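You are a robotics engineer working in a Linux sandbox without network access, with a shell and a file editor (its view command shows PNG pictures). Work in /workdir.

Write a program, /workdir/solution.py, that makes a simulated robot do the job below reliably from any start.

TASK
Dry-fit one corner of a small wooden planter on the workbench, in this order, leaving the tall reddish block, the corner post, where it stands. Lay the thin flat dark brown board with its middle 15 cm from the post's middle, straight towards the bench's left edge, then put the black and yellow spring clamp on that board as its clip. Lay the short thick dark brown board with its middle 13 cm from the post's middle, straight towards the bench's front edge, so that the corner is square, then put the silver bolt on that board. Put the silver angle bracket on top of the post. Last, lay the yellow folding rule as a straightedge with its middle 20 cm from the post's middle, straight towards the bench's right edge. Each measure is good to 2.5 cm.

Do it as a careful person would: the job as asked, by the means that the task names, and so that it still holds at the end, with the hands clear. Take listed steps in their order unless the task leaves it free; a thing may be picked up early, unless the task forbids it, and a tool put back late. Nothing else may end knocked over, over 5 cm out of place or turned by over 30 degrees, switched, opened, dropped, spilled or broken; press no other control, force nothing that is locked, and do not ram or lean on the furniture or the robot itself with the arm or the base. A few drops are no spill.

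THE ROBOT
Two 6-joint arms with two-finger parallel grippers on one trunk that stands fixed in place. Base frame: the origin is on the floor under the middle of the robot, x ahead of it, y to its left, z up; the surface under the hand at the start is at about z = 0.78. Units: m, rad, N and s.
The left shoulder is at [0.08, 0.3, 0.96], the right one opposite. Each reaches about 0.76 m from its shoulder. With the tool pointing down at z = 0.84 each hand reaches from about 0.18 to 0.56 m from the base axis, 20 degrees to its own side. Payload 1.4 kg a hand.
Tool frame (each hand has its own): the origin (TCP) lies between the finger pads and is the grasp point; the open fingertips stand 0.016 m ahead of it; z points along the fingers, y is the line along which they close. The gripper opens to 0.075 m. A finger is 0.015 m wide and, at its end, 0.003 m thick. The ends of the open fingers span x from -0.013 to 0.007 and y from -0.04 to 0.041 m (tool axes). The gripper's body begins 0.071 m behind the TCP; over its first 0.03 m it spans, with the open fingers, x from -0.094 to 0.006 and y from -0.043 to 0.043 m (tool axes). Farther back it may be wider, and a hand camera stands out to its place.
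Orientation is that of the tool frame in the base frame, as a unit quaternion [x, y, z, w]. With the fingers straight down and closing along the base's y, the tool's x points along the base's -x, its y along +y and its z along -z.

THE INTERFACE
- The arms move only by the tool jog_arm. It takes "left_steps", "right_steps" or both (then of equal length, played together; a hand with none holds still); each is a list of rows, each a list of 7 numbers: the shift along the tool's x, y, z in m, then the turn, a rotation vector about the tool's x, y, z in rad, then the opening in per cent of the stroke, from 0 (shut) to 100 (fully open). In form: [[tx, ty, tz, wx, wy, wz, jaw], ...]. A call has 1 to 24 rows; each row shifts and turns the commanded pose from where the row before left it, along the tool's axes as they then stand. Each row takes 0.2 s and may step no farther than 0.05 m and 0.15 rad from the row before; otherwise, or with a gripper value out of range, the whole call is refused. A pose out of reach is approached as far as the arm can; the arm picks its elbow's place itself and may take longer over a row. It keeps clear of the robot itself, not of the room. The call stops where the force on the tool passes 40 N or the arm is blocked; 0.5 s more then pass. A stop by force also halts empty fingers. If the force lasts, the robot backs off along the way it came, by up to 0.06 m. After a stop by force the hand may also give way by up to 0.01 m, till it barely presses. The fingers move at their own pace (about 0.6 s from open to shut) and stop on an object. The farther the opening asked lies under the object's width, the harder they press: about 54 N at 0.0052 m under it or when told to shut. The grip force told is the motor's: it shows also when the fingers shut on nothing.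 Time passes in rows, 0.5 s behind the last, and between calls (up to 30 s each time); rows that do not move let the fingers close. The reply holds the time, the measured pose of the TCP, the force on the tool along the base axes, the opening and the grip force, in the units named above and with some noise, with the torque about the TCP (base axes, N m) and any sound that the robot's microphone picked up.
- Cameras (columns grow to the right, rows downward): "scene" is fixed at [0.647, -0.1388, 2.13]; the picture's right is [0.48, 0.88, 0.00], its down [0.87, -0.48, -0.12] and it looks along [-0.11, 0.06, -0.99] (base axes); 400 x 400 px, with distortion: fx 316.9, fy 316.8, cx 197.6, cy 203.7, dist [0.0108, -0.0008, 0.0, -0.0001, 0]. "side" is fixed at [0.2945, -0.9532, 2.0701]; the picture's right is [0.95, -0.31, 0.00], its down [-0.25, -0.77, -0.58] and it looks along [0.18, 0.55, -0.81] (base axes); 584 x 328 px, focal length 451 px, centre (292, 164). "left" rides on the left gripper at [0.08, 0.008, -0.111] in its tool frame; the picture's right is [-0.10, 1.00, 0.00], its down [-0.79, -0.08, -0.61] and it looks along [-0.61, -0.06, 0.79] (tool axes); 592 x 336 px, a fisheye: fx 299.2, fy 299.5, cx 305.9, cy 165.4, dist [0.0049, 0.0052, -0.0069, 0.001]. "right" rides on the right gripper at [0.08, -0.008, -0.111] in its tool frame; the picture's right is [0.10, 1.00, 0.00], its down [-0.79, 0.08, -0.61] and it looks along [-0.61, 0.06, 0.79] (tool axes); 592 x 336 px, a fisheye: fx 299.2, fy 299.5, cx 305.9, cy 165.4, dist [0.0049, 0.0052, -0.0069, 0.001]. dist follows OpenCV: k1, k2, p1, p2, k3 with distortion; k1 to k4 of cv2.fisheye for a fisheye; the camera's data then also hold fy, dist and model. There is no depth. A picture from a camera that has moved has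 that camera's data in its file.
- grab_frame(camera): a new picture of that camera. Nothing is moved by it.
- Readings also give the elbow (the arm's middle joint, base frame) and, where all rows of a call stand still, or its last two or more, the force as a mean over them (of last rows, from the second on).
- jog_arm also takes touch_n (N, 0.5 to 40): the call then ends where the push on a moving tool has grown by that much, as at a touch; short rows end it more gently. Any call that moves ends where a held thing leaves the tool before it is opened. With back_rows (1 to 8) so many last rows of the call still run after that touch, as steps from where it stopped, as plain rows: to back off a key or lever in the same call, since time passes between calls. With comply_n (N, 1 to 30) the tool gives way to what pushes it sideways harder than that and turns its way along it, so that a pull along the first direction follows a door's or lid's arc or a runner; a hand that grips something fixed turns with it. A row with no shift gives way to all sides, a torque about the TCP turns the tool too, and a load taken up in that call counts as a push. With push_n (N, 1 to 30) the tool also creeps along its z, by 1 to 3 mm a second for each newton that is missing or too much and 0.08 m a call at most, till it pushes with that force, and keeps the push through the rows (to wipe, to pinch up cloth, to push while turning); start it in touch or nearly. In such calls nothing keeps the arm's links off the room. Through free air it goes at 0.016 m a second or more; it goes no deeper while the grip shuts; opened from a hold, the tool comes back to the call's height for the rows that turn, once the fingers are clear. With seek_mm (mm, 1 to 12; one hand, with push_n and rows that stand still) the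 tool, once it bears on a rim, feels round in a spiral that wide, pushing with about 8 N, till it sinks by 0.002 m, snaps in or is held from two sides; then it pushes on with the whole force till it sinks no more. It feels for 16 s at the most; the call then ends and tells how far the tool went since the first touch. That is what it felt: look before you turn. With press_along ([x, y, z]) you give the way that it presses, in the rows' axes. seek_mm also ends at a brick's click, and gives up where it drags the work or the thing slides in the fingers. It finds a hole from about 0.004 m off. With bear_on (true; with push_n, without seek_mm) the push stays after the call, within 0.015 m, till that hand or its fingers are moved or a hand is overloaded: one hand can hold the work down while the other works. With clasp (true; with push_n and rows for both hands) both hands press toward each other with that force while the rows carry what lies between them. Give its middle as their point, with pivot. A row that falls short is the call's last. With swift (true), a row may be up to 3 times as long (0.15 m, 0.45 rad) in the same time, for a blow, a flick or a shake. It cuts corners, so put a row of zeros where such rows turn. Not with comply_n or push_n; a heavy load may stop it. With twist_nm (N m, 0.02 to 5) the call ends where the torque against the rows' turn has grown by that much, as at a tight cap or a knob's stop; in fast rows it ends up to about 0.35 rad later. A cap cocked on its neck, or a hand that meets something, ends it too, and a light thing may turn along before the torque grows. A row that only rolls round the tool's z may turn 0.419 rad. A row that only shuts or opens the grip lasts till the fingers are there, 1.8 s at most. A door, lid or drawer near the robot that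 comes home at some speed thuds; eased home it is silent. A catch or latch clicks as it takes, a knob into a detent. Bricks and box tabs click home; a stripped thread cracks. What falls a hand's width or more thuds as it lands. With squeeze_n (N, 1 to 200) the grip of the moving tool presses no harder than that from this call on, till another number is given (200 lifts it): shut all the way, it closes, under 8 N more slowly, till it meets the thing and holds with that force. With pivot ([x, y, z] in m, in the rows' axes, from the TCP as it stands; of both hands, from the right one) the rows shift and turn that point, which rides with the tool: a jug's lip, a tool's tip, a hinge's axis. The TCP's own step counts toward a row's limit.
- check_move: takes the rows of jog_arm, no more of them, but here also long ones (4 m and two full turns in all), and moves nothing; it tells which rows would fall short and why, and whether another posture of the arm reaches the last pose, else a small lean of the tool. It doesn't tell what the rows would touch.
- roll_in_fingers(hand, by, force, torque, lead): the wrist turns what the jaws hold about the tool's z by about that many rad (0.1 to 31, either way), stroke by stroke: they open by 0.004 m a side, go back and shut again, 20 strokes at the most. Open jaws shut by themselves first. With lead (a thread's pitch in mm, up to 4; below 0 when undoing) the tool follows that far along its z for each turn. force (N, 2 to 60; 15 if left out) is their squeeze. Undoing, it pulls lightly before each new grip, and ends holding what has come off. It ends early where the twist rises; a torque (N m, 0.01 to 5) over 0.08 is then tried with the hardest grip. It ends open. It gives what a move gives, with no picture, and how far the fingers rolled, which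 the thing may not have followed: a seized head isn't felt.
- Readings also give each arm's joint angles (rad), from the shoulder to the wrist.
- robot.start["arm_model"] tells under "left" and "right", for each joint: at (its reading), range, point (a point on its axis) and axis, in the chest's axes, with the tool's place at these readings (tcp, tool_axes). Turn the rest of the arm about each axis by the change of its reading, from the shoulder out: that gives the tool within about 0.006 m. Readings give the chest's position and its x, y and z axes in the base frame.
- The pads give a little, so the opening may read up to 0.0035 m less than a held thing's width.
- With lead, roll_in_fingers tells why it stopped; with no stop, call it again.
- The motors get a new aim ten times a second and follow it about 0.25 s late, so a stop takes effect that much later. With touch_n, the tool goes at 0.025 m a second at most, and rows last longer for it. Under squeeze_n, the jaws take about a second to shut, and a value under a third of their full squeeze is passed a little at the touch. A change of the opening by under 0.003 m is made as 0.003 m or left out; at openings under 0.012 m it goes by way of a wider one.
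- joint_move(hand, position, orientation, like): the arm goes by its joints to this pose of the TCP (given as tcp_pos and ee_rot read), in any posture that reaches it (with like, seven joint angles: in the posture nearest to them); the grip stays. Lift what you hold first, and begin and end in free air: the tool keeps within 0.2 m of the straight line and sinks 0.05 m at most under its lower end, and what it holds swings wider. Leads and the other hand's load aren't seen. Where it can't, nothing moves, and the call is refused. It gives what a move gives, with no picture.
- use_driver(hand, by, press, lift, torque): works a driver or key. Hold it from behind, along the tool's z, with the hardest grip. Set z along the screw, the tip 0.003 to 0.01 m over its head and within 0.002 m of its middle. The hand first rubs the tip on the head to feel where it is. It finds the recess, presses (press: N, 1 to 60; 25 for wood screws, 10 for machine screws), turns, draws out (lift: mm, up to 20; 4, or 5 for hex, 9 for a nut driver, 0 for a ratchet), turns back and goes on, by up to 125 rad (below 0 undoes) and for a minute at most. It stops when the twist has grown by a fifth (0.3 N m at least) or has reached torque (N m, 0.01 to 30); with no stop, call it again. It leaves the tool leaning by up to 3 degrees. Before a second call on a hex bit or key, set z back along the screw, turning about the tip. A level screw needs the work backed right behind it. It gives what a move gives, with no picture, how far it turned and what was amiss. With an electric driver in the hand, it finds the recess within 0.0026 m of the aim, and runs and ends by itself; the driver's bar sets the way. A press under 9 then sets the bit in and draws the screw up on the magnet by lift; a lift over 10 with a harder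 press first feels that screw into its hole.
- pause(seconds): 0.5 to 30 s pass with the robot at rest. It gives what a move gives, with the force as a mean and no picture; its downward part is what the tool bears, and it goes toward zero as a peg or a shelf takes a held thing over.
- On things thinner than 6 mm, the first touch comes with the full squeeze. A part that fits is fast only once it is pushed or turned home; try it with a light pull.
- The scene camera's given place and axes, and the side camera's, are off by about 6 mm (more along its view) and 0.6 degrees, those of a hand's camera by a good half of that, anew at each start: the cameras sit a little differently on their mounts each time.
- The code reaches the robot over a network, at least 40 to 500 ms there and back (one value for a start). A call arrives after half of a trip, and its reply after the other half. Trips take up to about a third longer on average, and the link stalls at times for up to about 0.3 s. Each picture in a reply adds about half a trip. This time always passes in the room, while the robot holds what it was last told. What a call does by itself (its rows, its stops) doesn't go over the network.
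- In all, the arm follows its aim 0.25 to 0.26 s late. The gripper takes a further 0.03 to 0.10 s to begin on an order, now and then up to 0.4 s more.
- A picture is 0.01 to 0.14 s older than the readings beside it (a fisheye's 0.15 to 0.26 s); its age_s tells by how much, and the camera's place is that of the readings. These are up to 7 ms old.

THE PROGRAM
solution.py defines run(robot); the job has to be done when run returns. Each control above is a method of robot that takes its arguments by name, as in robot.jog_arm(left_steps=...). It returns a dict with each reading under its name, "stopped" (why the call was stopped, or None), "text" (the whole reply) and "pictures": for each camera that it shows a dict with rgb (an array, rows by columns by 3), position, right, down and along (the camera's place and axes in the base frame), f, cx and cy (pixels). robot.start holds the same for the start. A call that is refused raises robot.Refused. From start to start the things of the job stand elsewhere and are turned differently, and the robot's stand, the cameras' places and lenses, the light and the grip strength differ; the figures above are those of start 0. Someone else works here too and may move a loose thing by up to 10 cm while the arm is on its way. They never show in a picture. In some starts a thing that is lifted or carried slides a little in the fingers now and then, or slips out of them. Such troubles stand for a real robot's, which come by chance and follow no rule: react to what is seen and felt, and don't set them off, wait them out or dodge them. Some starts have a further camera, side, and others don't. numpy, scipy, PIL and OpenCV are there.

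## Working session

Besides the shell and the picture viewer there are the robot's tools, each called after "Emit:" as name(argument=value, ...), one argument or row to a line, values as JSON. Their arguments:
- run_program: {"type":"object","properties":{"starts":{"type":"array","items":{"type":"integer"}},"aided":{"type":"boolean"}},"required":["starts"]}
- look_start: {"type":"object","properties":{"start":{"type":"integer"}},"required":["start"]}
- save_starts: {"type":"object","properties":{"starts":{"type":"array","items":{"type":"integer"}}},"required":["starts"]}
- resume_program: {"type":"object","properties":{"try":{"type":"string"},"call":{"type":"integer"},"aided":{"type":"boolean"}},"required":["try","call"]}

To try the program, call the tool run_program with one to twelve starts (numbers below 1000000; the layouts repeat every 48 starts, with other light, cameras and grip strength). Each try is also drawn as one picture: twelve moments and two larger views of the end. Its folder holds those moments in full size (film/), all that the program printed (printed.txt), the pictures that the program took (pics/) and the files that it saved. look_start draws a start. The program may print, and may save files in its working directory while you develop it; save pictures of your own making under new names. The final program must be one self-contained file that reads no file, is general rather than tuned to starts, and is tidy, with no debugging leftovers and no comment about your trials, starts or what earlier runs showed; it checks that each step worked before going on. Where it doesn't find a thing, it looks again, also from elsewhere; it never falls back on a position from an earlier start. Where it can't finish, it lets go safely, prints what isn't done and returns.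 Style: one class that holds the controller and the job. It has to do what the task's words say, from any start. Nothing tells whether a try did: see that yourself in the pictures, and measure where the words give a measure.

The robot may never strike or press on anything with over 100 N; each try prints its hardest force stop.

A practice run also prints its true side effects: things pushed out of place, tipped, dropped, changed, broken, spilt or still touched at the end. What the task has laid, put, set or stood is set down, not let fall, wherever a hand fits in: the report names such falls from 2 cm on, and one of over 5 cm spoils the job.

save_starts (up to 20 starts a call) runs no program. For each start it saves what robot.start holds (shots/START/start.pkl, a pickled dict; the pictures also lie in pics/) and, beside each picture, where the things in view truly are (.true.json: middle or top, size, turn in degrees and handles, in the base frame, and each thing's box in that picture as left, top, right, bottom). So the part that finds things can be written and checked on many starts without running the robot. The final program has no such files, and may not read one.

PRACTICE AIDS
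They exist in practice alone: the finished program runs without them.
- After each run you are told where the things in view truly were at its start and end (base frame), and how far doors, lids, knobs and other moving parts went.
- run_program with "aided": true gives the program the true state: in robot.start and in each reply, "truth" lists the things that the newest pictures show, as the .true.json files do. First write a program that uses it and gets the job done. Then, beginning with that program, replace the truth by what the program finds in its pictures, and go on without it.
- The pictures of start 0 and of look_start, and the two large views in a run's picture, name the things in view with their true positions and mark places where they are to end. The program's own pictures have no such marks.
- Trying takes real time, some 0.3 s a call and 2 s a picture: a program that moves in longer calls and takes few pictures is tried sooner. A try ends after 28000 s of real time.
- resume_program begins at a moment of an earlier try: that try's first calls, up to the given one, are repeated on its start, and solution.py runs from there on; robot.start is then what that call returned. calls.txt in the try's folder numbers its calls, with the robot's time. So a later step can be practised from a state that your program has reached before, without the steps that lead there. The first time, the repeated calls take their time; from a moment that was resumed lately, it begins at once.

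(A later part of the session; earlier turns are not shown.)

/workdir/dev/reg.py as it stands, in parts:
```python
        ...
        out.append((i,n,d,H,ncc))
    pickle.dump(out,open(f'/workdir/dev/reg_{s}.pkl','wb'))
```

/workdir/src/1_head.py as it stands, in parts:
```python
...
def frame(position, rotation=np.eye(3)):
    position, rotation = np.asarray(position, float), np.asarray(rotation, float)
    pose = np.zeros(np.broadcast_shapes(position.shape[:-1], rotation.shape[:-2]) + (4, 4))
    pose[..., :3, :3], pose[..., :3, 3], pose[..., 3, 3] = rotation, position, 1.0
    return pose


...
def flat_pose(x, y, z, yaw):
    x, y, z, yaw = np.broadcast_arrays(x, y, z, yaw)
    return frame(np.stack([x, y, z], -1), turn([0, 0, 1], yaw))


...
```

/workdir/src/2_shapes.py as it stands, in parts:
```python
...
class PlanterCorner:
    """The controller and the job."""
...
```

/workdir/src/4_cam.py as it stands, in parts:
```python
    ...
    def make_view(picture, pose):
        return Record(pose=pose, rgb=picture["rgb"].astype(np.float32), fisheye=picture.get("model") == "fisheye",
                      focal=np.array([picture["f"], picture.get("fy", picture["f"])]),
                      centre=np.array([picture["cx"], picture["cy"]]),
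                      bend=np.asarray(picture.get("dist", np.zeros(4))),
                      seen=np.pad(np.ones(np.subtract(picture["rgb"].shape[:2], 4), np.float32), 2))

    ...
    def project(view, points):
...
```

```bash
cd /workdir; cat src/6_path.py dev/logger.py dev/collect.py dev/truth.py
```

```text
    # ------------------------------------------------------------------ paths

    def room_around(self, arm, postures, bodies):
        """For each posture, the gap between the arm with its load and all around it."""
        points, radii = self.arm_spheres(arm, postures, max(arm.opening, self.grip_width(arm)))
        if arm.held:
            load = carry(self.chain(arm, postures)[0] @ arm.grasp, arm.held.shape.skin)
            points, radii = np.concatenate([points, load], 1), np.r_[radii, np.zeros(load.shape[1])]
        trunk = self.crate(np.eye(4), (-0.3, -0.37, 0), (0.11, 0.37, 0.93))
        gaps = self.clearance(points, bodies + [trunk], radii)
        beside = max(self.bench[1][1], 0.65) if self.bench else 0.65
        return np.min([gaps, (points[..., 2] - radii).min(1) - BENCH_Z,
                       beside - (np.abs(points[..., 1]) + radii).max(1)], 0)

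    def find_path(self, arm, goal):
        """A short joint path to a posture that keeps clear of everything, or None."""
        bodies = self.bodies(arm.held.name if arm.held else None)
        ends = np.array([self.posture(arm), goal])
        end_poses = self.chain(arm, ends)[0]
        end_gaps = np.minimum(self.room_around(arm, ends, bodies), 0.02) - 0.004

        def clear(postures):
            places = self.chain(arm, postures)[0][:, None, :3, 3]
            wanted = (end_gaps + 0.2 * np.linalg.norm(places - end_poses[:, :3, 3], axis=2)).min(1)
            return self.room_around(arm, postures, bodies) >= np.minimum(wanted, 0.03)

        def joined(a, b):
            return clear(np.linspace(a, b, int(np.abs((b - a) * levers).max() / 0.012) + 3)).all()

        levers = np.array([0.55, 0.55, 0.35, 0.25, 0.2, 0.12])
        if joined(*ends):
            return list(ends)
        for spread in (1.0, 2.0):
            shares = np.clip(self.random.uniform(-0.4, 1.4, (900, 1)), 0, 1)
            poses = self.chain(arm, ends[0] + shares * (ends[1] - ends[0]))[0]
            lifts = self.random.uniform([-0.07, -0.04, 0], [0.02, 0.04, 0.16], (900, 3)) * [spread, spread, 1]
            nodes, reach = self.solve(arm, shifted(poses, lifts * self.random.uniform(0.2, 1.3, (900, 1))))
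            nodes[:, 3:] += self.random.normal(0, 0.12 * spread ** 2, (900, 3)) * (reach[:, None] < 0.002)
            nodes[:, 2:4] = np.clip(nodes[:, 2:4], [0.45, -1.35], [2.9, 1.35])
            nodes = nodes[(self.joint_room(arm, nodes) > 0.03) & (np.abs(nodes[:, 4] - np.pi / 2) < 1.25)]
            nodes = np.vstack([ends, nodes[clear(nodes)][:160]]) if len(nodes) else ends
            lengths = np.linalg.norm((nodes[:, None] - nodes) * levers, axis=2) + 0.02
            checked = set()
            for _ in range(500):
                before = dijkstra(lengths, indices=0, return_predecessors=True)[1]
                if before[1] < 0:
                    break
                route = [1]
                while route[0] != 0:
                    route.insert(0, before[route[0]])
                for a, b in set(zip(route, route[1:])) - checked:
                    if not joined(nodes[a], nodes[b]):
                        lengths[a, b] = lengths[b, a] = 0
                        break
                    checked.add((a, b))
                else:
                    return list(nodes[route])
        return None

    def travel(self, arm, goal):
        """Take an arm to a posture, round whatever is in the way."""
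        path = self.find_path(arm, goal)
        if path is None:
            raise Setback(f"no free way for the {arm.side} arm")
        stopped = self.follow({arm.side: path}, 0.025 if arm.held else 0.035)
        if stopped:
            raise Setback(f"the {arm.side} arm was stopped on its way: {stopped}")

    def rest_posture(self, arm):
        return np.array([-1.1, -0.2, 2.05, 1.25, np.pi / 2, 0.0]) + self.calibration[OFFSET[arm.side]]

    def park(self, arm):
        """Fold an arm aside, out of the overhead camera's way."""
        if np.abs(self.posture(arm) - self.rest_posture(arm)).max() > 0.1:
            self.travel(arm, self.rest_posture(arm))

    def viewpoints(self, arm, target, bodies):
        """Free postures in which an arm's camera has a point in plain view, the best first."""
        yaw, tilt, span = block(np.radians(np.arange(-160, 161, 16)), np.radians(np.arange(-24, 43, 11)),
                                (0.2, 0.24, 0.29)).T
        axes = tool_axes(yaw, tilt)
        eyes = target - axes @ unit(np.array([-0.36, 0, 0.93])) * span[:, None]
        postures, reach = self.solve(arm, frame(eyes - axes @ arm.camera[:3, 3], axes))
        sight = target + np.linspace(0.15, 1, 18)[:, None] * (eyes - target)[:, None]
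        free = ((reach > 0.006) & (self.clearance(sight, bodies) > 0.015)
                & (self.room_around(arm, postures, self.bodies()) > 0.03))
        order = np.argsort(2 * tilt ** 2 + 4 * span + 0.1 * np.abs(postures[:, 5]))
        return postures[order[free[order]]], eyes[order[free[order]]]



class _Log:
    def __init__(s, robot):
        s.r, s.start, s.Refused, s.calls = robot, robot.start, robot.Refused, []
    def __getattr__(s, name):
        def call(**k):
            out = getattr(s.r, name)(**k)
            s.calls.append((name, k, out))
            return out
        return call
    def save(s):
        import pickle
        pickle.dump((s.start, s.calls), open('log.pkl', 'wb'))


def run(robot):
    robot = _Log(robot)
    try:
        job = PlanterCorner(robot)
        names = {'cherry block': 'post', 'spring clamp': 'clamp', 'angle bracket': 'bracket', 'folding rule': 'rule', 'bolt': 'bolt'}
        for t in robot.start['truth']:
            n = names.get(t['name'])
            if t['name'] == 'walnut offcut': n = 'thin board' if t['size'][0] > .13 else 'thick board'
            if n:
                th = job.things[n]; th.shape = th.shapes[0]; th.pose = flat_pose(*t['centre'][:2], .78, np.radians(t['yaw']))
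            if t['name'] == 'peg holder': job.clutter.append(job.crate(flat_pose(*t['centre'][:2], .78, 0), (-.04, -.09, 0), (.04, .09, .1)))
        paths = {}
        for side, arm in job.arms.items():
            up = job.solve(arm, shifted(job.tool_pose(arm), [-0.03, 0, 0.07]))[0]
            paths[side] = [job.posture(arm), up, job.rest_posture(arm)]
        print(job.follow(paths))
        for k in range(2): robot.grab_frame(camera='scene')
        def shot(arm):
            job.reply = robot.pause(seconds=0.5); robot.grab_frame(camera=arm.side)
        for side, arm in job.arms.items():
            for x, y, z, yaw, tilt in [(0.4, 0.28, 0.97, -10, 0), (0.47, 0.26, 0.975, -95, 5), (0.41, 0.1, 0.98, 55, 5), (0.52, 0.18, 0.98, -20, 24)]:
                q, reach = job.solve(arm, frame([x, y * arm.sign, z], tool_axes(np.radians(yaw) * arm.sign, np.radians(tilt))))
                if reach < 0.003: print('unreach', x, y, reach); continue
                job.travel(arm, q); shot(arm)
            for n in (['clamp'] if side == 'left' else ['bolt', 'bracket']):
                th = job.things[n]; target = th.pose[:3, 3] + [0, 0, th.shape.size[2] / 2]
                qs, eyes = job.viewpoints(arm, target, job.bodies(n))
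                if len(qs) == 0: print('no view', n); continue
                job.travel(arm, qs[0]); shot(arm)
                far = np.linalg.norm(eyes - eyes[0], axis=1) > 0.07
                if far.any() and n == 'bracket': job.travel(arm, qs[far][0]); shot(arm)
            job.park(arm)
        robot.grab_frame(camera='scene')
    finally:
        robot.save()
import json, glob, pickle
def truth(s):
    out={}
    for f in sorted(glob.glob(f'/workdir/shots/{s}/pics/000_*.true.json')):
        for t in json.load(open(f))['things']:
            n=t['name']
            if n=='walnut offcut': n='thin' if max(t['size'])>0.135 else 'thick'
            if n=='wood screw': continue
            out.setdefault(n,t)
    return out
if __name__=='__main__':
    T={s:truth(s) for s in range(36)}
    names=sorted({n for t in T.values() for n in t})
    print(names)
    for n in ['workbench top','cherry block','thin','thick']:
        print(n)
        for s,t in T.items():
            if n in t: 
                a=t[n]; print('  ',s,a.get('centre',a.get('top')),a['size'],a['yaw'],a.get('tilt'))
            else: print('  ',s,'--')
```

Emit:
run_program(
  starts=[0,7,8],
  aided=true,
)

```text
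start 0: the program ran to its end; ended at 80 s after 42 calls; force stops 0; side effects: none; picture: runs/006_start0/film.png
truly, at the start (base frame, m): walnut offcut middle [0.35, 0.152, 0.79], turned -90.0 degrees; workbench top top [0.66, 0.11, 0.78], turned -90.0 degrees; spring clamp middle [0.471, 0.199, 0.792], turned -90.0 degrees; walnut offcut middle [0.368, -0.168, 0.8], turned 0.0 degrees; bolt middle [0.54, -0.382, 0.789], turned 147.0 degrees; angle bracket middle [0.62, -0.084, 0.81], turned -123.0 degrees; cherry block middle [0.643, 0.021, 0.845], turned -90.0 degrees; folding rule middle [0.464, -0.403, 0.797], turned -90.0 degrees; wood screw middle [0.656, 0.303, 0.809], turned -48.0 degrees; peg holder middle [0.65, 0.371, 0.826], turned -85.0 degrees; left bench drawer middle [0.525, 0.372, 0.645], slid to 0.0 (shut 0.0, open 0.36); wood screw middle [0.644, 0.439, 0.809], turned -85.0 degrees; right bench drawer middle [0.525, -0.153, 0.645], slid to 0.0 (shut 0.0, open 0.36); pencil middle [0.751, -0.43, 0.784], turned -90.0 degrees; wood screw middle [0.679, 0.587, 0.809], turned -47.0 degrees
truly, at the end (base frame, m): walnut offcut middle [0.35, 0.152, 0.79], turned -90.0 degrees; workbench top top [0.66, 0.11, 0.78], turned -90.0 degrees; spring clamp middle [0.471, 0.199, 0.792], turned -90.0 degrees; walnut offcut middle [0.368, -0.168, 0.8], turned 0.0 degrees; bolt middle [0.54, -0.382, 0.789], turned 147.0 degrees; angle bracket middle [0.62, -0.084, 0.81], turned -123.0 degrees; cherry block middle [0.643, 0.021, 0.845], turned -90.0 degrees; folding rule middle [0.464, -0.403, 0.797], turned -90.0 degrees
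truly, parts that move: left bench drawer slides from 0 (shut) to 360 (open) mm: 0 at the start, 0 to 0 on the way, 0 at the end; right bench drawer slides from 0 (shut) to 360 (open) mm: 0 at the start, 0 to 0 on the way, 0 at the end; clamp screw turns from 0 (shut) to 360 (open) degrees: -0 at the start, -0 to -0 on the way, -0 at the end; clamp pad slides from -18 (shut) to 120 (open) mm: -0 at the start, -0 to -0 on the way, -0 at the end
None

start 7: the program ran to its end; ended at 68 s after 42 calls; force stops 0; side effects: none; picture: runs/006_start7/film.png
truly, at the start (base frame, m): walnut offcut middle [0.37, -0.014, 0.79], turned -90.0 degrees; workbench top top [0.66, 0.06, 0.78], turned -90.0 degrees; spring clamp middle [0.384, 0.187, 0.792], turned 65.0 degrees; walnut offcut middle [0.411, -0.204, 0.8], turned 0.0 degrees; bolt middle [0.454, -0.408, 0.789], turned 165.0 degrees; angle bracket middle [0.521, -0.24, 0.81], turned 83.0 degrees; cherry block middle [0.614, -0.098, 0.845], turned -90.0 degrees; folding rule middle [0.39, -0.438, 0.797], turned -90.0 degrees; peg holder middle [0.65, 0.319, 0.826], turned -85.0 degrees; wood screw middle [0.656, 0.251, 0.809], turned -48.0 degrees; wood screw middle [0.644, 0.387, 0.809], turned -85.0 degrees; left bench drawer middle [0.525, 0.322, 0.645], slid to 0.0 (shut 0.0, open 0.36); right bench drawer middle [0.525, -0.203, 0.645], slid to 0.0 (shut 0.0, open 0.36); wood screw middle [0.679, 0.535, 0.809], turned -47.0 degrees; pencil middle [0.751, -0.48, 0.784], turned -90.0 degrees; clamp holder middle [0.75, 0.524, 0.825], turned -84.0 degrees
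truly, at the end (base frame, m): walnut offcut middle [0.37, -0.014, 0.79], turned -90.0 degrees; workbench top top [0.66, 0.06, 0.78], turned -90.0 degrees; spring clamp middle [0.384, 0.187, 0.792], turned 65.0 degrees; walnut offcut middle [0.411, -0.204, 0.8], turned 0.0 degrees; bolt middle [0.454, -0.408, 0.789], turned 165.0 degrees; angle bracket middle [0.521, -0.24, 0.81], turned 83.0 degrees; cherry block middle [0.614, -0.098, 0.845], turned -90.0 degrees; folding rule middle [0.39, -0.438, 0.797], turned -90.0 degrees
truly, parts that move: left bench drawer slides from 0 (shut) to 360 (open) mm: 0 at the start, 0 to 0 on the way, 0 at the end; right bench drawer slides from 0 (shut) to 360 (open) mm: 0 at the start, 0 to 0 on the way, 0 at the end
None

start 8: the program ran to its end; ended at 72 s after 42 calls; force stops 0; side effects: none; picture: runs/006_start8/film.png
truly, at the start (base frame, m): walnut offcut middle [0.43, 0.155, 0.79], turned -90.0 degrees; workbench top top [0.71, 0.11, 0.78], turned -90.0 degrees; spring clamp middle [0.57, 0.013, 0.792], turned -48.0 degrees; walnut offcut middle [0.499, -0.149, 0.8], turned 0.0 degrees; bolt middle [0.59, -0.245, 0.789], turned -48.0 degrees; angle bracket middle [0.743, -0.242, 0.81], turned -43.0 degrees; cherry block middle [0.709, 0.006, 0.845], turned -90.0 degrees; folding rule middle [0.431, -0.373, 0.797], turned -90.0 degrees; left bench drawer middle [0.575, 0.372, 0.645], slid to 0.0 (shut 0.0, open 0.36); wood screw middle [0.706, 0.274, 0.809], turned -48.0 degrees; peg holder middle [0.7, 0.342, 0.826], turned -85.0 degrees; wood screw middle [0.694, 0.41, 0.809], turned -85.0 degrees; right bench drawer middle [0.575, -0.153, 0.645], slid to 0.0 (shut 0.0,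 open 0.36); wood screw middle [0.729, 0.558, 0.809], turned -47.0 degrees; pencil middle [0.801, -0.43, 0.784], turned -90.0 degrees
truly, at the end (base frame, m): walnut offcut middle [0.43, 0.155, 0.79], turned -90.0 degrees; workbench top top [0.71, 0.11, 0.78], turned -90.0 degrees; spring clamp middle [0.57, 0.013, 0.792], turned -48.0 degrees; walnut offcut middle [0.499, -0.149, 0.8], turned 0.0 degrees; bolt middle [0.59, -0.245, 0.789], turned -48.0 degrees; angle bracket middle [0.743, -0.242, 0.81], turned -43.0 degrees; cherry block middle [0.709, 0.006, 0.845], turned -90.0 degrees; folding rule middle [0.431, -0.373, 0.797], turned -90.0 degrees
truly, parts that move: left bench drawer slides from 0 (shut) to 360 (open) mm: 0 at the start, 0 to 0 on the way, 0 at the end; right bench drawer slides from 0 (shut) to 360 (open) mm: 0 at the start, 0 to 0 on the way, 0 at the end; clamp pad slides from -18 (shut) to 120 (open) mm: -0 at the start, -0 to -0 on the way, -0 at the end; clamp screw turns from 0 (shut) to 360 (open) degrees: -0 at the start, -0 to -0 on the way, -0 at the end
None
```

View /workdir/runs/006_start8/film.png

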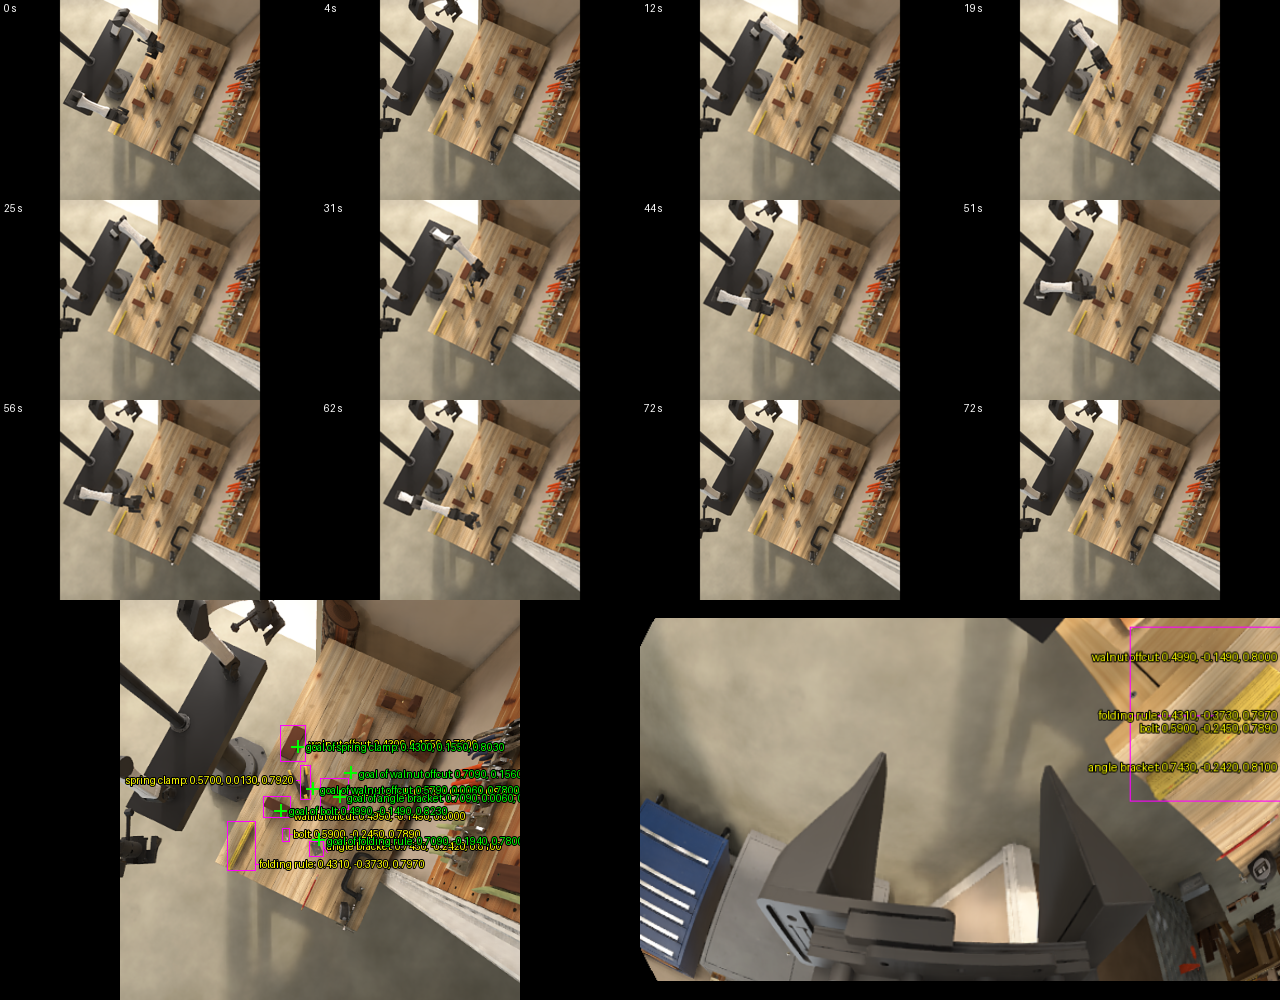

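```bash
cd /workdir; ls runs/006_start8 runs/006_start8/pics; du -sh runs/006_start8; df -h . | tail -1; cat dev/montage.py
```

```text
runs/006_start8:
calls.txt
film
film.png
log.pkl
pics
printed.txt
solution.py

runs/006_start8/pics:
000_left.json
000_left.png
000_right.json
000_right.png
000_scene.json
000_scene.png
000_side.json
000_side.png
002_scene.json
002_scene.png
003_scene.json
003_scene.png
006_left.json
006_left.png
010_left.json
010_left.png
014_left.json
014_left.png
018_left.json
018_left.png
022_left.json
022_left.png
027_right.json
027_right.png
031_right.json
031_right.png
035_right.json
035_right.png
039_right.json
039_right.png
042_right.json
042_right.png
046_right.json
046_right.png
049_right.json
049_right.png
052_scene.json
052_scene.png
20M	runs/006_start8
/dev/vda        252G  1.8G   80G   3% /
import sys, pickle, numpy as np, cv2
def load(s): return pickle.load(open(f'/workdir/shots/{s}/start.pkl','rb'))
if __name__=='__main__':
    cam=sys.argv[1]; ss=[int(a) for a in sys.argv[4:]]; cols=int(sys.argv[2]); sc=float(sys.argv[3])
    ims=[]
    for s in ss:
        d=load(s)
        if cam not in d['pictures']: continue
        im=d['pictures'][cam]['rgb'][:,:,::-1].copy()
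        im=cv2.resize(im,None,fx=sc,fy=sc,interpolation=cv2.INTER_CUBIC)
        cv2.putText(im,str(s),(5,20),0,0.7,(0,255,255),2)
        ims.append(im)
    H=max(i.shape[0] for i in ims); W=max(i.shape[1] for i in ims)
    rows=(len(ims)+cols-1)//cols
    out=np.zeros((rows*H,cols*W,3),np.uint8)
    for k,i in enumerate(ims): out[k//cols*H:k//cols*H+i.shape[0],k%cols*W:k%cols*W+i.shape[1]]=i
    cv2.imwrite('/workdir/view/m.png',out)
```

Emit:
run_program(
  starts=[3,4,9,10,16,17,22,25,30,31,33,35],
  aided=true,
)

```text
start 3: the program ran to its end; ended at 72 s after 42 calls; force stops 0; side effects: none; picture: runs/007_start3/film.png
truly, at the start (base frame, m): walnut offcut middle [0.36, 0.252, 0.79], turned -90.0 degrees; workbench top top [0.66, 0.11, 0.78], turned -90.0 degrees; spring clamp middle [0.512, 0.174, 0.792], turned 127.0 degrees; walnut offcut middle [0.543, -0.096, 0.8], turned 0.0 degrees; bolt middle [0.562, -0.298, 0.789], turned -111.0 degrees; angle bracket middle [0.658, -0.177, 0.81], turned -103.0 degrees; cherry block middle [0.573, -0.006, 0.845], turned -90.0 degrees; folding rule middle [0.395, -0.266, 0.797], turned -90.0 degrees; wood screw middle [0.656, 0.376, 0.809], turned -48.0 degrees; left bench drawer middle [0.525, 0.372, 0.645], slid to 0.0 (shut 0.0, open 0.36); peg holder middle [0.65, 0.444, 0.826], turned -85.0 degrees; right bench drawer middle [0.525, -0.153, 0.645], slid to 0.0 (shut 0.0, open 0.36); wood screw middle [0.644, 0.512, 0.809], turned -85.0 degrees; pencil middle [0.751, -0.43, 0.784], turned -90.0 degrees
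truly, at the end (base frame, m): walnut offcut middle [0.36, 0.252, 0.79], turned -90.0 degrees; workbench top top [0.66, 0.11, 0.78], turned -90.0 degrees; spring clamp middle [0.512, 0.174, 0.792], turned 127.0 degrees; walnut offcut middle [0.543, -0.096, 0.8], turned 0.0 degrees; bolt middle [0.562, -0.298, 0.789], turned -111.0 degrees; angle bracket middle [0.658, -0.177, 0.81], turned -103.0 degrees; cherry block middle [0.573, -0.006, 0.845], turned -90.0 degrees; folding rule middle [0.395, -0.266, 0.797], turned -90.0 degrees
truly, parts that move: left bench drawer slides from 0 (shut) to 360 (open) mm: 0 at the start, 0 to 0 on the way, 0 at the end; right bench drawer slides from 0 (shut) to 360 (open) mm: 0 at the start, 0 to 0 on the way, 0 at the end; clamp pad slides from -18 (shut) to 120 (open) mm: -0 at the start, -0 to -0 on the way, -0 at the end; clamp screw turns from 0 (shut) to 360 (open) degrees: -0 at the start, -0 to -0 on the way, -0 at the end
None

start 4: the program ran to its end; ended at 77 s after 42 calls; force stops 0; side effects: none; picture: runs/007_start4/film.png
truly, at the start (base frame, m): walnut offcut middle [0.394, 0.315, 0.79], turned -90.0 degrees; workbench top top [0.71, 0.16, 0.78], turned -90.0 degrees; spring clamp middle [0.544, 0.236, 0.792], turned 137.0 degrees; walnut offcut middle [0.402, -0.02, 0.8], turned 0.0 degrees; bolt middle [0.636, -0.267, 0.789], turned -5.0 degrees; angle bracket middle [0.565, -0.076, 0.81], turned 34.0 degrees; cherry block middle [0.598, 0.048, 0.845], turned -90.0 degrees; folding rule middle [0.549, -0.336, 0.797], turned -90.0 degrees; left bench drawer middle [0.575, 0.422, 0.645], slid to 0.0 (shut 0.0, open 0.36); wood screw middle [0.706, 0.44, 0.809], turned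 -48.0 degrees; right bench drawer middle [0.575, -0.103, 0.645], slid to 0.0 (shut 0.0, open 0.36); peg holder middle [0.7, 0.508, 0.826], turned -85.0 degrees; wood screw middle [0.694, 0.576, 0.809], turned -85.0 degrees; pencil middle [0.801, -0.38, 0.784], turned -90.0 degrees
truly, at the end (base frame, m): walnut offcut middle [0.394, 0.315, 0.79], turned -90.0 degrees; workbench top top [0.71, 0.16, 0.78], turned -90.0 degrees; spring clamp middle [0.544, 0.236, 0.792], turned 137.0 degrees; walnut offcut middle [0.402, -0.02, 0.8], turned 0.0 degrees; bolt middle [0.636, -0.267, 0.789], turned -5.0 degrees; angle bracket middle [0.565, -0.076, 0.81], turned 34.0 degrees; cherry block middle [0.598, 0.048, 0.845], turned -90.0 degrees; folding rule middle [0.549, -0.336, 0.797], turned -90.0 degrees
truly, parts that move: left bench drawer slides from 0 (shut) to 360 (open) mm: 0 at the start, 0 to 0 on the way, 0 at the end; right bench drawer slides from 0 (shut) to 360 (open) mm: 0 at the start, 0 to 0 on the way, 0 at the end; clamp screw turns from 0 (shut) to 360 (open) degrees: -0 at the start, -0 to -0 on the way, -0 at the end; clamp pad slides from -18 (shut) to 120 (open) mm: -0 at the start, -0 to -0 on the way, -0 at the end
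None

start 9: the program ran to its end; ended at 71 s after 42 calls; force stops 0; side effects: none; picture: runs/007_start9/film.png
truly, at the start (base frame, m): walnut offcut middle [0.481, 0.094, 0.79], turned -90.0 degrees; workbench top top [0.71, 0.06, 0.78], turned -90.0 degrees; spring clamp middle [0.662, 0.234, 0.792], turned 8.0 degrees; walnut offcut middle [0.429, -0.186, 0.8], turned 0.0 degrees; bolt middle [0.69, -0.29, 0.789], turned -103.0 degrees; angle bracket middle [0.715, -0.096, 0.81], turned -64.0 degrees; cherry block middle [0.576, 0.06, 0.845], turned -90.0 degrees; folding rule middle [0.474, -0.436, 0.797], turned -90.0 degrees; left bench drawer middle [0.575, 0.322, 0.645], slid to 0.0 (shut 0.0, open 0.36); right bench drawer middle [0.575, -0.203, 0.645], slid to 0.0 (shut 0.0, open 0.36); peg holder middle [0.733, 0.37, 0.826], turned -85.0 degrees
truly, at the end (base frame, m): walnut offcut middle [0.481, 0.094, 0.79], turned -90.0 degrees; workbench top top [0.71, 0.06, 0.78], turned -90.0 degrees; spring clamp middle [0.662, 0.234, 0.792], turned 8.0 degrees; walnut offcut middle [0.429, -0.186, 0.8], turned 0.0 degrees; bolt middle [0.69, -0.29, 0.789], turned -103.0 degrees; angle bracket middle [0.715, -0.096, 0.81], turned -64.0 degrees; cherry block middle [0.576, 0.06, 0.845], turned -90.0 degrees; folding rule middle [0.474, -0.436, 0.797], turned -90.0 degrees
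truly, parts that move: left bench drawer slides from 0 (shut) to 360 (open) mm: 0 at the start, 0 to 0 on the way, 0 at the end; right bench drawer slides from 0 (shut) to 360 (open) mm: 0 at the start, 0 to 0 on the way, 0 at the end; clamp pad slides from -18 (shut) to 120 (open) mm: -0 at the start, -0 to -0 on the way, -0 at the end; clamp screw turns from 0 (shut) to 360 (open) degrees: -0 at the start, -0 to -0 on the way, -0 at the end
None

start 10: the program ran to its end; ended at 81 s after 42 calls; force stops 0; side effects: none; picture: runs/007_start10/film.png
truly, at the start (base frame, m): walnut offcut middle [0.289, 0.209, 0.79], turned -90.0 degrees; workbench top top [0.61, 0.06, 0.78], turned -90.0 degrees; spring clamp middle [0.514, 0.155, 0.792], turned -43.0 degrees; walnut offcut middle [0.327, -0.319, 0.8], turned 0.0 degrees; bolt middle [0.567, -0.312, 0.789], turned 126.0 degrees; angle bracket middle [0.507, -0.224, 0.81], turned -83.0 degrees; cherry block middle [0.541, -0.096, 0.845], turned -90.0 degrees; folding rule middle [0.438, -0.355, 0.797], turned -90.0 degrees; wood screw middle [0.606, 0.263, 0.809], turned -48.0 degrees; peg holder middle [0.6, 0.331, 0.826], turned -85.0 degrees; wood screw middle [0.594, 0.399, 0.809], turned -85.0 degrees; wood screw middle [0.629, 0.547, 0.809], turned -47.0 degrees; pencil middle [0.701, -0.48, 0.784], turned -90.0 degrees; clamp holder middle [0.7, 0.536, 0.825], turned -84.0 degrees; wood screw middle [0.717, 0.55, 0.809], turned -84.0 degrees
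truly, at the end (base frame, m): walnut offcut middle [0.289, 0.209, 0.79], turned -90.0 degrees; workbench top top [0.61, 0.06, 0.78], turned -90.0 degrees; spring clamp middle [0.514, 0.155, 0.792], turned -43.0 degrees; walnut offcut middle [0.327, -0.319, 0.8], turned 0.0 degrees; bolt middle [0.567, -0.312, 0.789], turned 126.0 degrees; angle bracket middle [0.507, -0.224, 0.81], turned -83.0 degrees; cherry block middle [0.541, -0.096, 0.845], turned -90.0 degrees; folding rule middle [0.438, -0.355, 0.797], turned -90.0 degrees
truly, parts that move: clamp pad slides from -18 (shut) to 120 (open) mm: -0 at the start, -0 to -0 on the way, -0 at the end; clamp screw turns from 0 (shut) to 360 (open) degrees: -0 at the start, -0 to -0 on the way, -0 at the end
None

start 16: the program ran to its end; ended at 68 s after 42 calls; force stops 0; side effects: none; picture: runs/007_start16/film.png
truly, at the start (base frame, m): walnut offcut middle [0.407, 0.099, 0.79], turned -90.0 degrees; workbench top top [0.61, 0.06, 0.78], turned -90.0 degrees; spring clamp middle [0.457, 0.296, 0.792], turned 170.0 degrees; walnut offcut middle [0.381, -0.064, 0.8], turned 0.0 degrees; bolt middle [0.598, -0.32, 0.789], turned -151.0 degrees; angle bracket middle [0.577, -0.087, 0.81], turned 167.0 degrees; cherry block middle [0.66, 0.044, 0.845], turned -90.0 degrees; folding rule middle [0.407, -0.298, 0.797], turned -90.0 degrees; wood screw middle [0.606, 0.354, 0.809], turned -48.0 degrees; left bench drawer middle [0.475, 0.322, 0.645], slid to 0.0 (shut 0.0, open 0.36); peg holder middle [0.6, 0.422, 0.826], turned -85.0 degrees; right bench drawer middle [0.475, -0.203, 0.645], slid to 0.0 (shut 0.0, open 0.36); wood screw middle [0.594, 0.49, 0.809], turned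 -85.0 degrees; pencil middle [0.701, -0.48, 0.784], turned -90.0 degrees; wood screw middle [0.629, 0.638, 0.809], turned -47.0 degrees
truly, at the end (base frame, m): walnut offcut middle [0.407, 0.099, 0.79], turned -90.0 degrees; workbench top top [0.61, 0.06, 0.78], turned -90.0 degrees; spring clamp middle [0.457, 0.296, 0.792], turned 170.0 degrees; walnut offcut middle [0.381, -0.064, 0.8], turned 0.0 degrees; bolt middle [0.598, -0.32, 0.789], turned -151.0 degrees; angle bracket middle [0.557, -0.019, 0.81], turned 171.0 degrees; cherry block middle [0.66, 0.044, 0.845], turned -90.0 degrees; folding rule middle [0.407, -0.298, 0.797], turned -90.0 degrees
truly, parts that move: left bench drawer slides from 0 (shut) to 360 (open) mm: 0 at the start, 0 to 0 on the way, 0 at the end; right bench drawer slides from 0 (shut) to 360 (open) mm: 0 at the start, 0 to 0 on the way, 0 at the end; clamp pad slides from -18 (shut) to 120 (open) mm: -0 at the start, -0 to -0 on the way, -0 at the end; clamp screw turns from 0 (shut) to 360 (open) degrees: -0 at the start, -0 to -0 on the way, -0 at the end
None

start 17: the program ran to its end; ended at 71 s after 42 calls; force stops 0; side effects: none; picture: runs/007_start17/film.png
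truly, at the start (base frame, m): walnut offcut middle [0.289, 0.173, 0.79], turned -90.0 degrees; workbench top top [0.61, 0.16, 0.78], turned -90.0 degrees; spring clamp middle [0.409, 0.212, 0.792], turned -113.0 degrees; walnut offcut middle [0.3, -0.226, 0.8], turned 0.0 degrees; bolt middle [0.464, -0.328, 0.789], turned -144.0 degrees; angle bracket middle [0.539, -0.056, 0.81], turned 0.0 degrees; cherry block middle [0.455, 0.006, 0.845], turned -90.0 degrees; folding rule middle [0.515, -0.303, 0.797], turned -90.0 degrees; peg holder middle [0.6, 0.391, 0.826], turned -85.0 degrees; pencil middle [0.701, -0.38, 0.784], turned -90.0 degrees; wood screw middle [0.629, 0.607, 0.809], turned -47.0 degrees; clamp holder middle [0.7, 0.596, 0.825], turned -84.0 degrees
truly, at the end (base frame, m): walnut offcut middle [0.289, 0.173, 0.79], turned -90.0 degrees; workbench top top [0.61, 0.16, 0.78], turned -90.0 degrees; spring clamp middle [0.409, 0.212, 0.792], turned -113.0 degrees; walnut offcut middle [0.3, -0.226, 0.8], turned 0.0 degrees; bolt middle [0.464, -0.328, 0.789], turned -144.0 degrees; angle bracket middle [0.539, -0.056, 0.81], turned 0.0 degrees; cherry block middle [0.455, 0.006, 0.845], turned -90.0 degrees; folding rule middle [0.515, -0.303, 0.797], turned -90.0 degrees
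truly, parts that move: clamp pad slides from -18 (shut) to 120 (open) mm: -0 at the start, -0 to -0 on the way, -0 at the end; clamp screw turns from 0 (shut) to 360 (open) degrees: -0 at the start, -0 to -0 on the way, -0 at the end
None

start 22: the program ran to its end; ended at 74 s after 42 calls; force stops 0; side effects: none; picture: runs/007_start22/film.png
truly, at the start (base frame, m): walnut offcut middle [0.402, 0.16, 0.79], turned -90.0 degrees; workbench top top [0.61, 0.11, 0.78], turned -90.0 degrees; spring clamp middle [0.545, 0.196, 0.792], turned -3.0 degrees; walnut offcut middle [0.302, -0.09, 0.8], turned 0.0 degrees; bolt middle [0.553, -0.212, 0.789], turned -81.0 degrees; angle bracket middle [0.471, -0.143, 0.81], turned 170.0 degrees; cherry block middle [0.533, 0.055, 0.845], turned -90.0 degrees; folding rule middle [0.268, -0.407, 0.797], turned -90.0 degrees; wood screw middle [0.606, 0.322, 0.809], turned -48.0 degrees; peg holder middle [0.6, 0.39, 0.826], turned -85.0 degrees; pencil middle [0.701, -0.43, 0.784], turned -90.0 degrees; wood screw middle [0.629, 0.606, 0.809], turned -47.0 degrees; clamp holder middle [0.7, 0.595, 0.825], turned -84.0 degrees
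truly, at the end (base frame, m): walnut offcut middle [0.402, 0.16, 0.79], turned -90.0 degrees; workbench top top [0.61, 0.11, 0.78], turned -90.0 degrees; spring clamp middle [0.545, 0.196, 0.792], turned -3.0 degrees; walnut offcut middle [0.302, -0.09, 0.8], turned 0.0 degrees; bolt middle [0.553, -0.212, 0.789], turned -81.0 degrees; angle bracket middle [0.471, -0.143, 0.81], turned 170.0 degrees; cherry block middle [0.533, 0.055, 0.845], turned -90.0 degrees; folding rule middle [0.268, -0.407, 0.797], turned -90.0 degrees
truly, parts that move: clamp pad slides from -18 (shut) to 120 (open) mm: -0 at the start, -0 to -0 on the way, -0 at the end; clamp screw turns from 0 (shut) to 360 (open) degrees: -0 at the start, -0 to -0 on the way, -0 at the end
None

start 25: the program ran to its end; ended at 74 s after 42 calls; force stops 0; side effects: none; picture: runs/007_start25/film.png
truly, at the start (base frame, m): walnut offcut middle [0.404, 0.089, 0.79], turned -90.0 degrees; workbench top top [0.66, 0.11, 0.78], turned -90.0 degrees; spring clamp middle [0.448, 0.36, 0.792], turned -85.0 degrees; walnut offcut middle [0.453, -0.087, 0.8], turned 0.0 degrees; bolt middle [0.668, -0.186, 0.789], turned -128.0 degrees; angle bracket middle [0.573, -0.066, 0.81], turned -89.0 degrees; cherry block middle [0.619, 0.125, 0.845], turned -90.0 degrees; folding rule middle [0.412, -0.284, 0.797], turned -90.0 degrees; left bench drawer middle [0.525, 0.372, 0.645], slid to 0.0 (shut 0.0, open 0.36); wood screw middle [0.656, 0.394, 0.809], turned -48.0 degrees; right bench drawer middle [0.525, -0.153, 0.645], slid to 0.0 (shut 0.0, open 0.36); peg holder middle [0.65, 0.462, 0.826], turned -85.0 degrees; wood screw middle [0.644, 0.53, 0.809], turned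 -85.0 degrees; pencil middle [0.751, -0.43, 0.784], turned -90.0 degrees
truly, at the end (base frame, m): walnut offcut middle [0.404, 0.089, 0.79], turned -90.0 degrees; workbench top top [0.66, 0.11, 0.78], turned -90.0 degrees; spring clamp middle [0.448, 0.36, 0.792], turned -85.0 degrees; walnut offcut middle [0.453, -0.087, 0.8], turned 0.0 degrees; bolt middle [0.668, -0.186, 0.789], turned -128.0 degrees; angle bracket middle [0.555, -0.157, 0.81], turned -88.0 degrees; cherry block middle [0.619, 0.125, 0.845], turned -90.0 degrees; folding rule middle [0.412, -0.284, 0.797], turned -90.0 degrees
truly, parts that move: left bench drawer slides from 0 (shut) to 360 (open) mm: 0 at the start, 0 to 0 on the way, 0 at the end; right bench drawer slides from 0 (shut) to 360 (open) mm: 0 at the start, 0 to 0 on the way, 0 at the end; clamp pad slides from -18 (shut) to 120 (open) mm: -0 at the start, -0 to -0 on the way, -0 at the end; clamp screw turns from 0 (shut) to 360 (open) degrees: -0 at the start, -0 to -0 on the way, -0 at the end
None

start 30: the program ran to its end; ended at 76 s after 42 calls; force stops 0; side effects: none; picture: runs/007_start30/film.png
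truly, at the start (base frame, m): walnut offcut middle [0.341, 0.12, 0.79], turned -90.0 degrees; workbench top top [0.61, 0.11, 0.78], turned -90.0 degrees; spring clamp middle [0.492, 0.228, 0.792], turned -96.0 degrees; walnut offcut middle [0.377, -0.209, 0.8], turned 0.0 degrees; bolt middle [0.533, -0.356, 0.789], turned -94.0 degrees; angle bracket middle [0.515, -0.168, 0.81], turned 8.0 degrees; cherry block middle [0.494, -0.08, 0.845], turned -90.0 degrees; folding rule middle [0.319, -0.385, 0.797], turned -90.0 degrees; wood screw middle [0.606, 0.267, 0.809], turned -48.0 degrees; peg holder middle [0.6, 0.335, 0.826], turned -85.0 degrees; wood screw middle [0.594, 0.403, 0.809], turned -85.0 degrees; pencil middle [0.701, -0.43, 0.784], turned -90.0 degrees; wood screw middle [0.629, 0.551, 0.809], turned -47.0 degrees; clamp holder middle [0.7, 0.54, 0.825], turned -84.0 degrees; wood screw middle [0.717, 0.554, 0.809], turned -84.0 degrees
truly, at the end (base frame, m): walnut offcut middle [0.341, 0.12, 0.79], turned -90.0 degrees; workbench top top [0.61, 0.11, 0.78], turned -90.0 degrees; spring clamp middle [0.492, 0.228, 0.792], turned -96.0 degrees; walnut offcut middle [0.377, -0.209, 0.8], turned 0.0 degrees; bolt middle [0.533, -0.356, 0.789], turned -94.0 degrees; angle bracket middle [0.515, -0.168, 0.81], turned 8.0 degrees; cherry block middle [0.494, -0.08, 0.845], turned -90.0 degrees; folding rule middle [0.319, -0.385, 0.797], turned -90.0 degrees
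truly, parts that move: left bench drawer slides from 0 (shut) to 360 (open) mm: 0 at the start, 0 to 0 on the way, 0 at the end; clamp pad slides from -18 (shut) to 120 (open) mm: -0 at the start, -0 to -0 on the way, -0 at the end; clamp screw turns from 0 (shut) to 360 (open) degrees: -0 at the start, -0 to -0 on the way, -0 at the end
None

start 31: the program ran to its end; ended at 77 s after 42 calls; force stops 0; side effects: none; picture: runs/007_start31/film.png
truly, at the start (base frame, m): walnut offcut middle [0.374, 0.204, 0.79], turned -90.0 degrees; workbench top top [0.66, 0.11, 0.78], turned -90.0 degrees; spring clamp middle [0.529, 0.152, 0.792], turned 83.0 degrees; walnut offcut middle [0.558, -0.21, 0.8], turned 0.0 degrees; bolt middle [0.458, -0.286, 0.789], turned -147.0 degrees; angle bracket middle [0.663, -0.225, 0.81], turned -89.0 degrees; cherry block middle [0.55, -0.033, 0.845], turned -90.0 degrees; folding rule middle [0.402, -0.36, 0.797], turned -90.0 degrees; left bench drawer middle [0.525, 0.372, 0.645], slid to 0.0 (shut 0.0, open 0.36); right bench drawer middle [0.525, -0.153, 0.645], slid to 0.0 (shut 0.0, open 0.36); wood screw middle [0.697, 0.352, 0.809], turned -48.0 degrees; peg holder middle [0.691, 0.42, 0.826], turned -85.0 degrees; wood screw middle [0.685, 0.488, 0.809], turned -85.0 degrees; pencil middle [0.751, -0.43, 0.784], turned -90.0 degrees
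truly, at the end (base frame, m): walnut offcut middle [0.374, 0.204, 0.79], turned -90.0 degrees; workbench top top [0.66, 0.11, 0.78], turned -90.0 degrees; spring clamp middle [0.529, 0.152, 0.792], turned 83.0 degrees; walnut offcut middle [0.558, -0.21, 0.8], turned 0.0 degrees; bolt middle [0.458, -0.286, 0.789], turned -147.0 degrees; angle bracket middle [0.663, -0.225, 0.81], turned -89.0 degrees; cherry block middle [0.55, -0.033, 0.845], turned -90.0 degrees; folding rule middle [0.402, -0.36, 0.797], turned -90.0 degrees
truly, parts that move: left bench drawer slides from 0 (shut) to 360 (open) mm: 0 at the start, 0 to 0 on the way, 0 at the end; right bench drawer slides from 0 (shut) to 360 (open) mm: 0 at the start, 0 to 0 on the way, 0 at the end; clamp screw turns from 0 (shut) to 360 (open) degrees: -0 at the start, -0 to -0 on the way, -0 at the end; clamp pad slides from -18 (shut) to 120 (open) mm: -0 at the start, -0 to -0 on the way, -0 at the end
None

start 33: the program ran to its end; ended at 77 s after 42 calls; force stops 0; side effects: none; picture: runs/007_start33/film.png
truly, at the start (base frame, m): walnut offcut middle [0.483, 0.091, 0.79], turned -90.0 degrees; workbench top top [0.71, 0.11, 0.78], turned -90.0 degrees; spring clamp middle [0.565, 0.367, 0.792], turned -19.0 degrees; walnut offcut middle [0.415, -0.078, 0.8], turned 0.0 degrees; bolt middle [0.655, -0.344, 0.789], turned 5.0 degrees; angle bracket middle [0.57, -0.023, 0.81], turned 85.0 degrees; cherry block middle [0.677, 0.104, 0.845], turned -90.0 degrees; folding rule middle [0.585, -0.34, 0.797], turned -90.0 degrees; left bench drawer middle [0.575, 0.372, 0.645], slid to 0.0 (shut 0.0, open 0.36); wood screw middle [0.706, 0.383, 0.809], turned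 -48.0 degrees; right bench drawer middle [0.575, -0.153, 0.645], slid to 0.0 (shut 0.0, open 0.36); peg holder middle [0.7, 0.451, 0.826], turned -85.0 degrees; wood screw middle [0.694, 0.519, 0.809], turned -85.0 degrees; pencil middle [0.801, -0.43, 0.784], turned -90.0 degrees
truly, at the end (base frame, m): walnut offcut middle [0.483, 0.091, 0.79], turned -90.0 degrees; workbench top top [0.71, 0.11, 0.78], turned -90.0 degrees; spring clamp middle [0.565, 0.367, 0.792], turned -19.0 degrees; walnut offcut middle [0.415, -0.078, 0.8], turned 0.0 degrees; bolt middle [0.655, -0.344, 0.789], turned 5.0 degrees; angle bracket middle [0.57, -0.023, 0.81], turned 85.0 degrees; cherry block middle [0.677, 0.104, 0.845], turned -90.0 degrees; folding rule middle [0.585, -0.34, 0.797], turned -90.0 degrees
truly, parts that move: left bench drawer slides from 0 (shut) to 360 (open) mm: 0 at the start, 0 to 0 on the way, 0 at the end; right bench drawer slides from 0 (shut) to 360 (open) mm: 0 at the start, 0 to 0 on the way, 0 at the end; clamp pad slides from -18 (shut) to 120 (open) mm: -0 at the start, -0 to -0 on the way, -0 at the end; clamp screw turns from 0 (shut) to 360 (open) degrees: -0 at the start, -0 to -0 on the way, -0 at the end
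None

start 35: the program ran to its end; ended at 78 s after 43 calls; force stops 0; side effects: none; picture: runs/007_start35/film.png
truly, at the start (base frame, m): walnut offcut middle [0.402, 0.084, 0.79], turned -90.0 degrees; workbench top top [0.66, 0.11, 0.78], turned -90.0 degrees; spring clamp middle [0.575, 0.213, 0.792], turned 16.0 degrees; walnut offcut middle [0.428, -0.094, 0.8], turned 0.0 degrees; bolt middle [0.528, -0.336, 0.789], turned -86.0 degrees; angle bracket middle [0.551, -0.132, 0.81], turned -52.0 degrees; cherry block middle [0.63, 0.01, 0.845], turned -90.0 degrees; folding rule middle [0.328, -0.353, 0.797], turned -90.0 degrees; wood screw middle [0.656, 0.303, 0.809], turned -48.0 degrees; peg holder middle [0.65, 0.371, 0.826], turned -85.0 degrees; left bench drawer middle [0.525, 0.372, 0.645], slid to 0.0 (shut 0.0, open 0.36); wood screw middle [0.644, 0.439, 0.809], turned -85.0 degrees; right bench drawer middle [0.525, -0.153, 0.645], slid to 0.0 (shut 0.0, open 0.36); pencil middle [0.751, -0.43, 0.784], turned -90.0 degrees; wood screw middle [0.679, 0.587, 0.809], turned -47.0 degrees
truly, at the end (base frame, m): walnut offcut middle [0.402, 0.084, 0.79], turned -90.0 degrees; workbench top top [0.66, 0.11, 0.78], turned -90.0 degrees; spring clamp middle [0.575, 0.213, 0.792], turned 16.0 degrees; walnut offcut middle [0.428, -0.094, 0.8], turned 0.0 degrees; bolt middle [0.528, -0.336, 0.789], turned -86.0 degrees; angle bracket middle [0.533, -0.034, 0.81], turned -46.0 degrees; cherry block middle [0.63, 0.01, 0.845], turned -90.0 degrees; folding rule middle [0.328, -0.353, 0.797], turned -90.0 degrees
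truly, parts that move: left bench drawer slides from 0 (shut) to 360 (open) mm: 0 at the start, 0 to 0 on the way, 0 at the end; right bench drawer slides from 0 (shut) to 360 (open) mm: 0 at the start, 0 to 0 on the way, 0 at the end; clamp pad slides from -18 (shut) to 120 (open) mm: -0 at the start, -0 to -0 on the way, -0 at the end; clamp screw turns from 0 (shut) to 360 (open) degrees: -0 at the start, -0 to -0 on the way, -0 at the end
None
```

```bash
cd /workdir
cat > dev/rp.py <<'E'
import glob, pickle, numpy as np, cv2, sys
sys.path.insert(0,'/workdir/dev')
src=''.join(open(f).read() for f in sorted(glob.glob('/workdir/src/[0-9]_*.py')))
exec(compile(src,'prog','exec'))
LOGS={int(p.split('start')[1].split('/')[0]):p for p in sorted(glob.glob('/workdir/runs/00[67]_start*/log.pkl'))}
NAMES={'cherry block':'post','spring clamp':'clamp','angle bracket':'bracket','folding rule':'rule','bolt':'bolt'}
def true_things(lst):
    o={}
    for t in lst:
        n=NAMES.get(t['name'],t['name'])
        if n=='walnut offcut': n='thin board' if t['size'][0]>.13 else 'thick board'
        o[n]=t
    return o
def true_pose(n,t):
    p=flat_pose(*t['centre'][:2],max(.78,t['centre'][2]-t['size'][2]/2) if t['centre'][2]-t['size'][2]/2>.79 else .78,np.radians(t['yaw']))
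    if n=='clamp': p=p@frame([0.004,-0.024,0])
    return p
class Fake:
    Refused=RuntimeError
    def __init__(s,start): s.start=start; s.q=[]
    def pause(s,**k): return s.q.pop(0)
    grab_frame=pause
def load(s): return pickle.load(open(LOGS[s],'rb'))
def tile(ims,cols,path='/workdir/view/m.png'):
    H=max(i.shape[0] for i in ims); W=max(i.shape[1] for i in ims); rows=(len(ims)+cols-1)//cols
    out=np.zeros((rows*H,cols*W,3),np.uint8)
    for k,i in enumerate(ims): out[k//cols*H:k//cols*H+i.shape[0],k%cols*W:k%cols*W+i.shape[1]]=np.clip(i,0,255)
    cv2.imwrite(path,out[:,:,::-1])
def label(im,t):
    im=np.ascontiguousarray(np.clip(im,0,255).astype(np.uint8)); cv2.putText(im,str(t),(3,14),0,0.5,(0,255,255),1); return im
E
cat > dev/v1.py <<'E'
from rp import *
ims=[]
for s in sorted(LOGS):
    st,calls=load(s); job=PlanterCorner(Fake(st))
    pics=[c[2]['pictures']['scene'] for c in calls if c[0]=='grab_frame' and c[1]['camera']=='scene']
    v=job.make_view(pics[0],job.overhead); v.rgb=(v.rgb+pics[1]['rgb'])/2
    px=job.project(v,job.cells[::-1,::-1])
    ims.append(label(cv2.resize(cv2.remap(v.rgb,px,None,cv2.INTER_CUBIC),None,fx=.75,fy=.75,interpolation=cv2.INTER_AREA),s))
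tile(ims,3)
E
cd dev; OMP_NUM_THREADS=1 python v1.py
```

```text
(no output)
```

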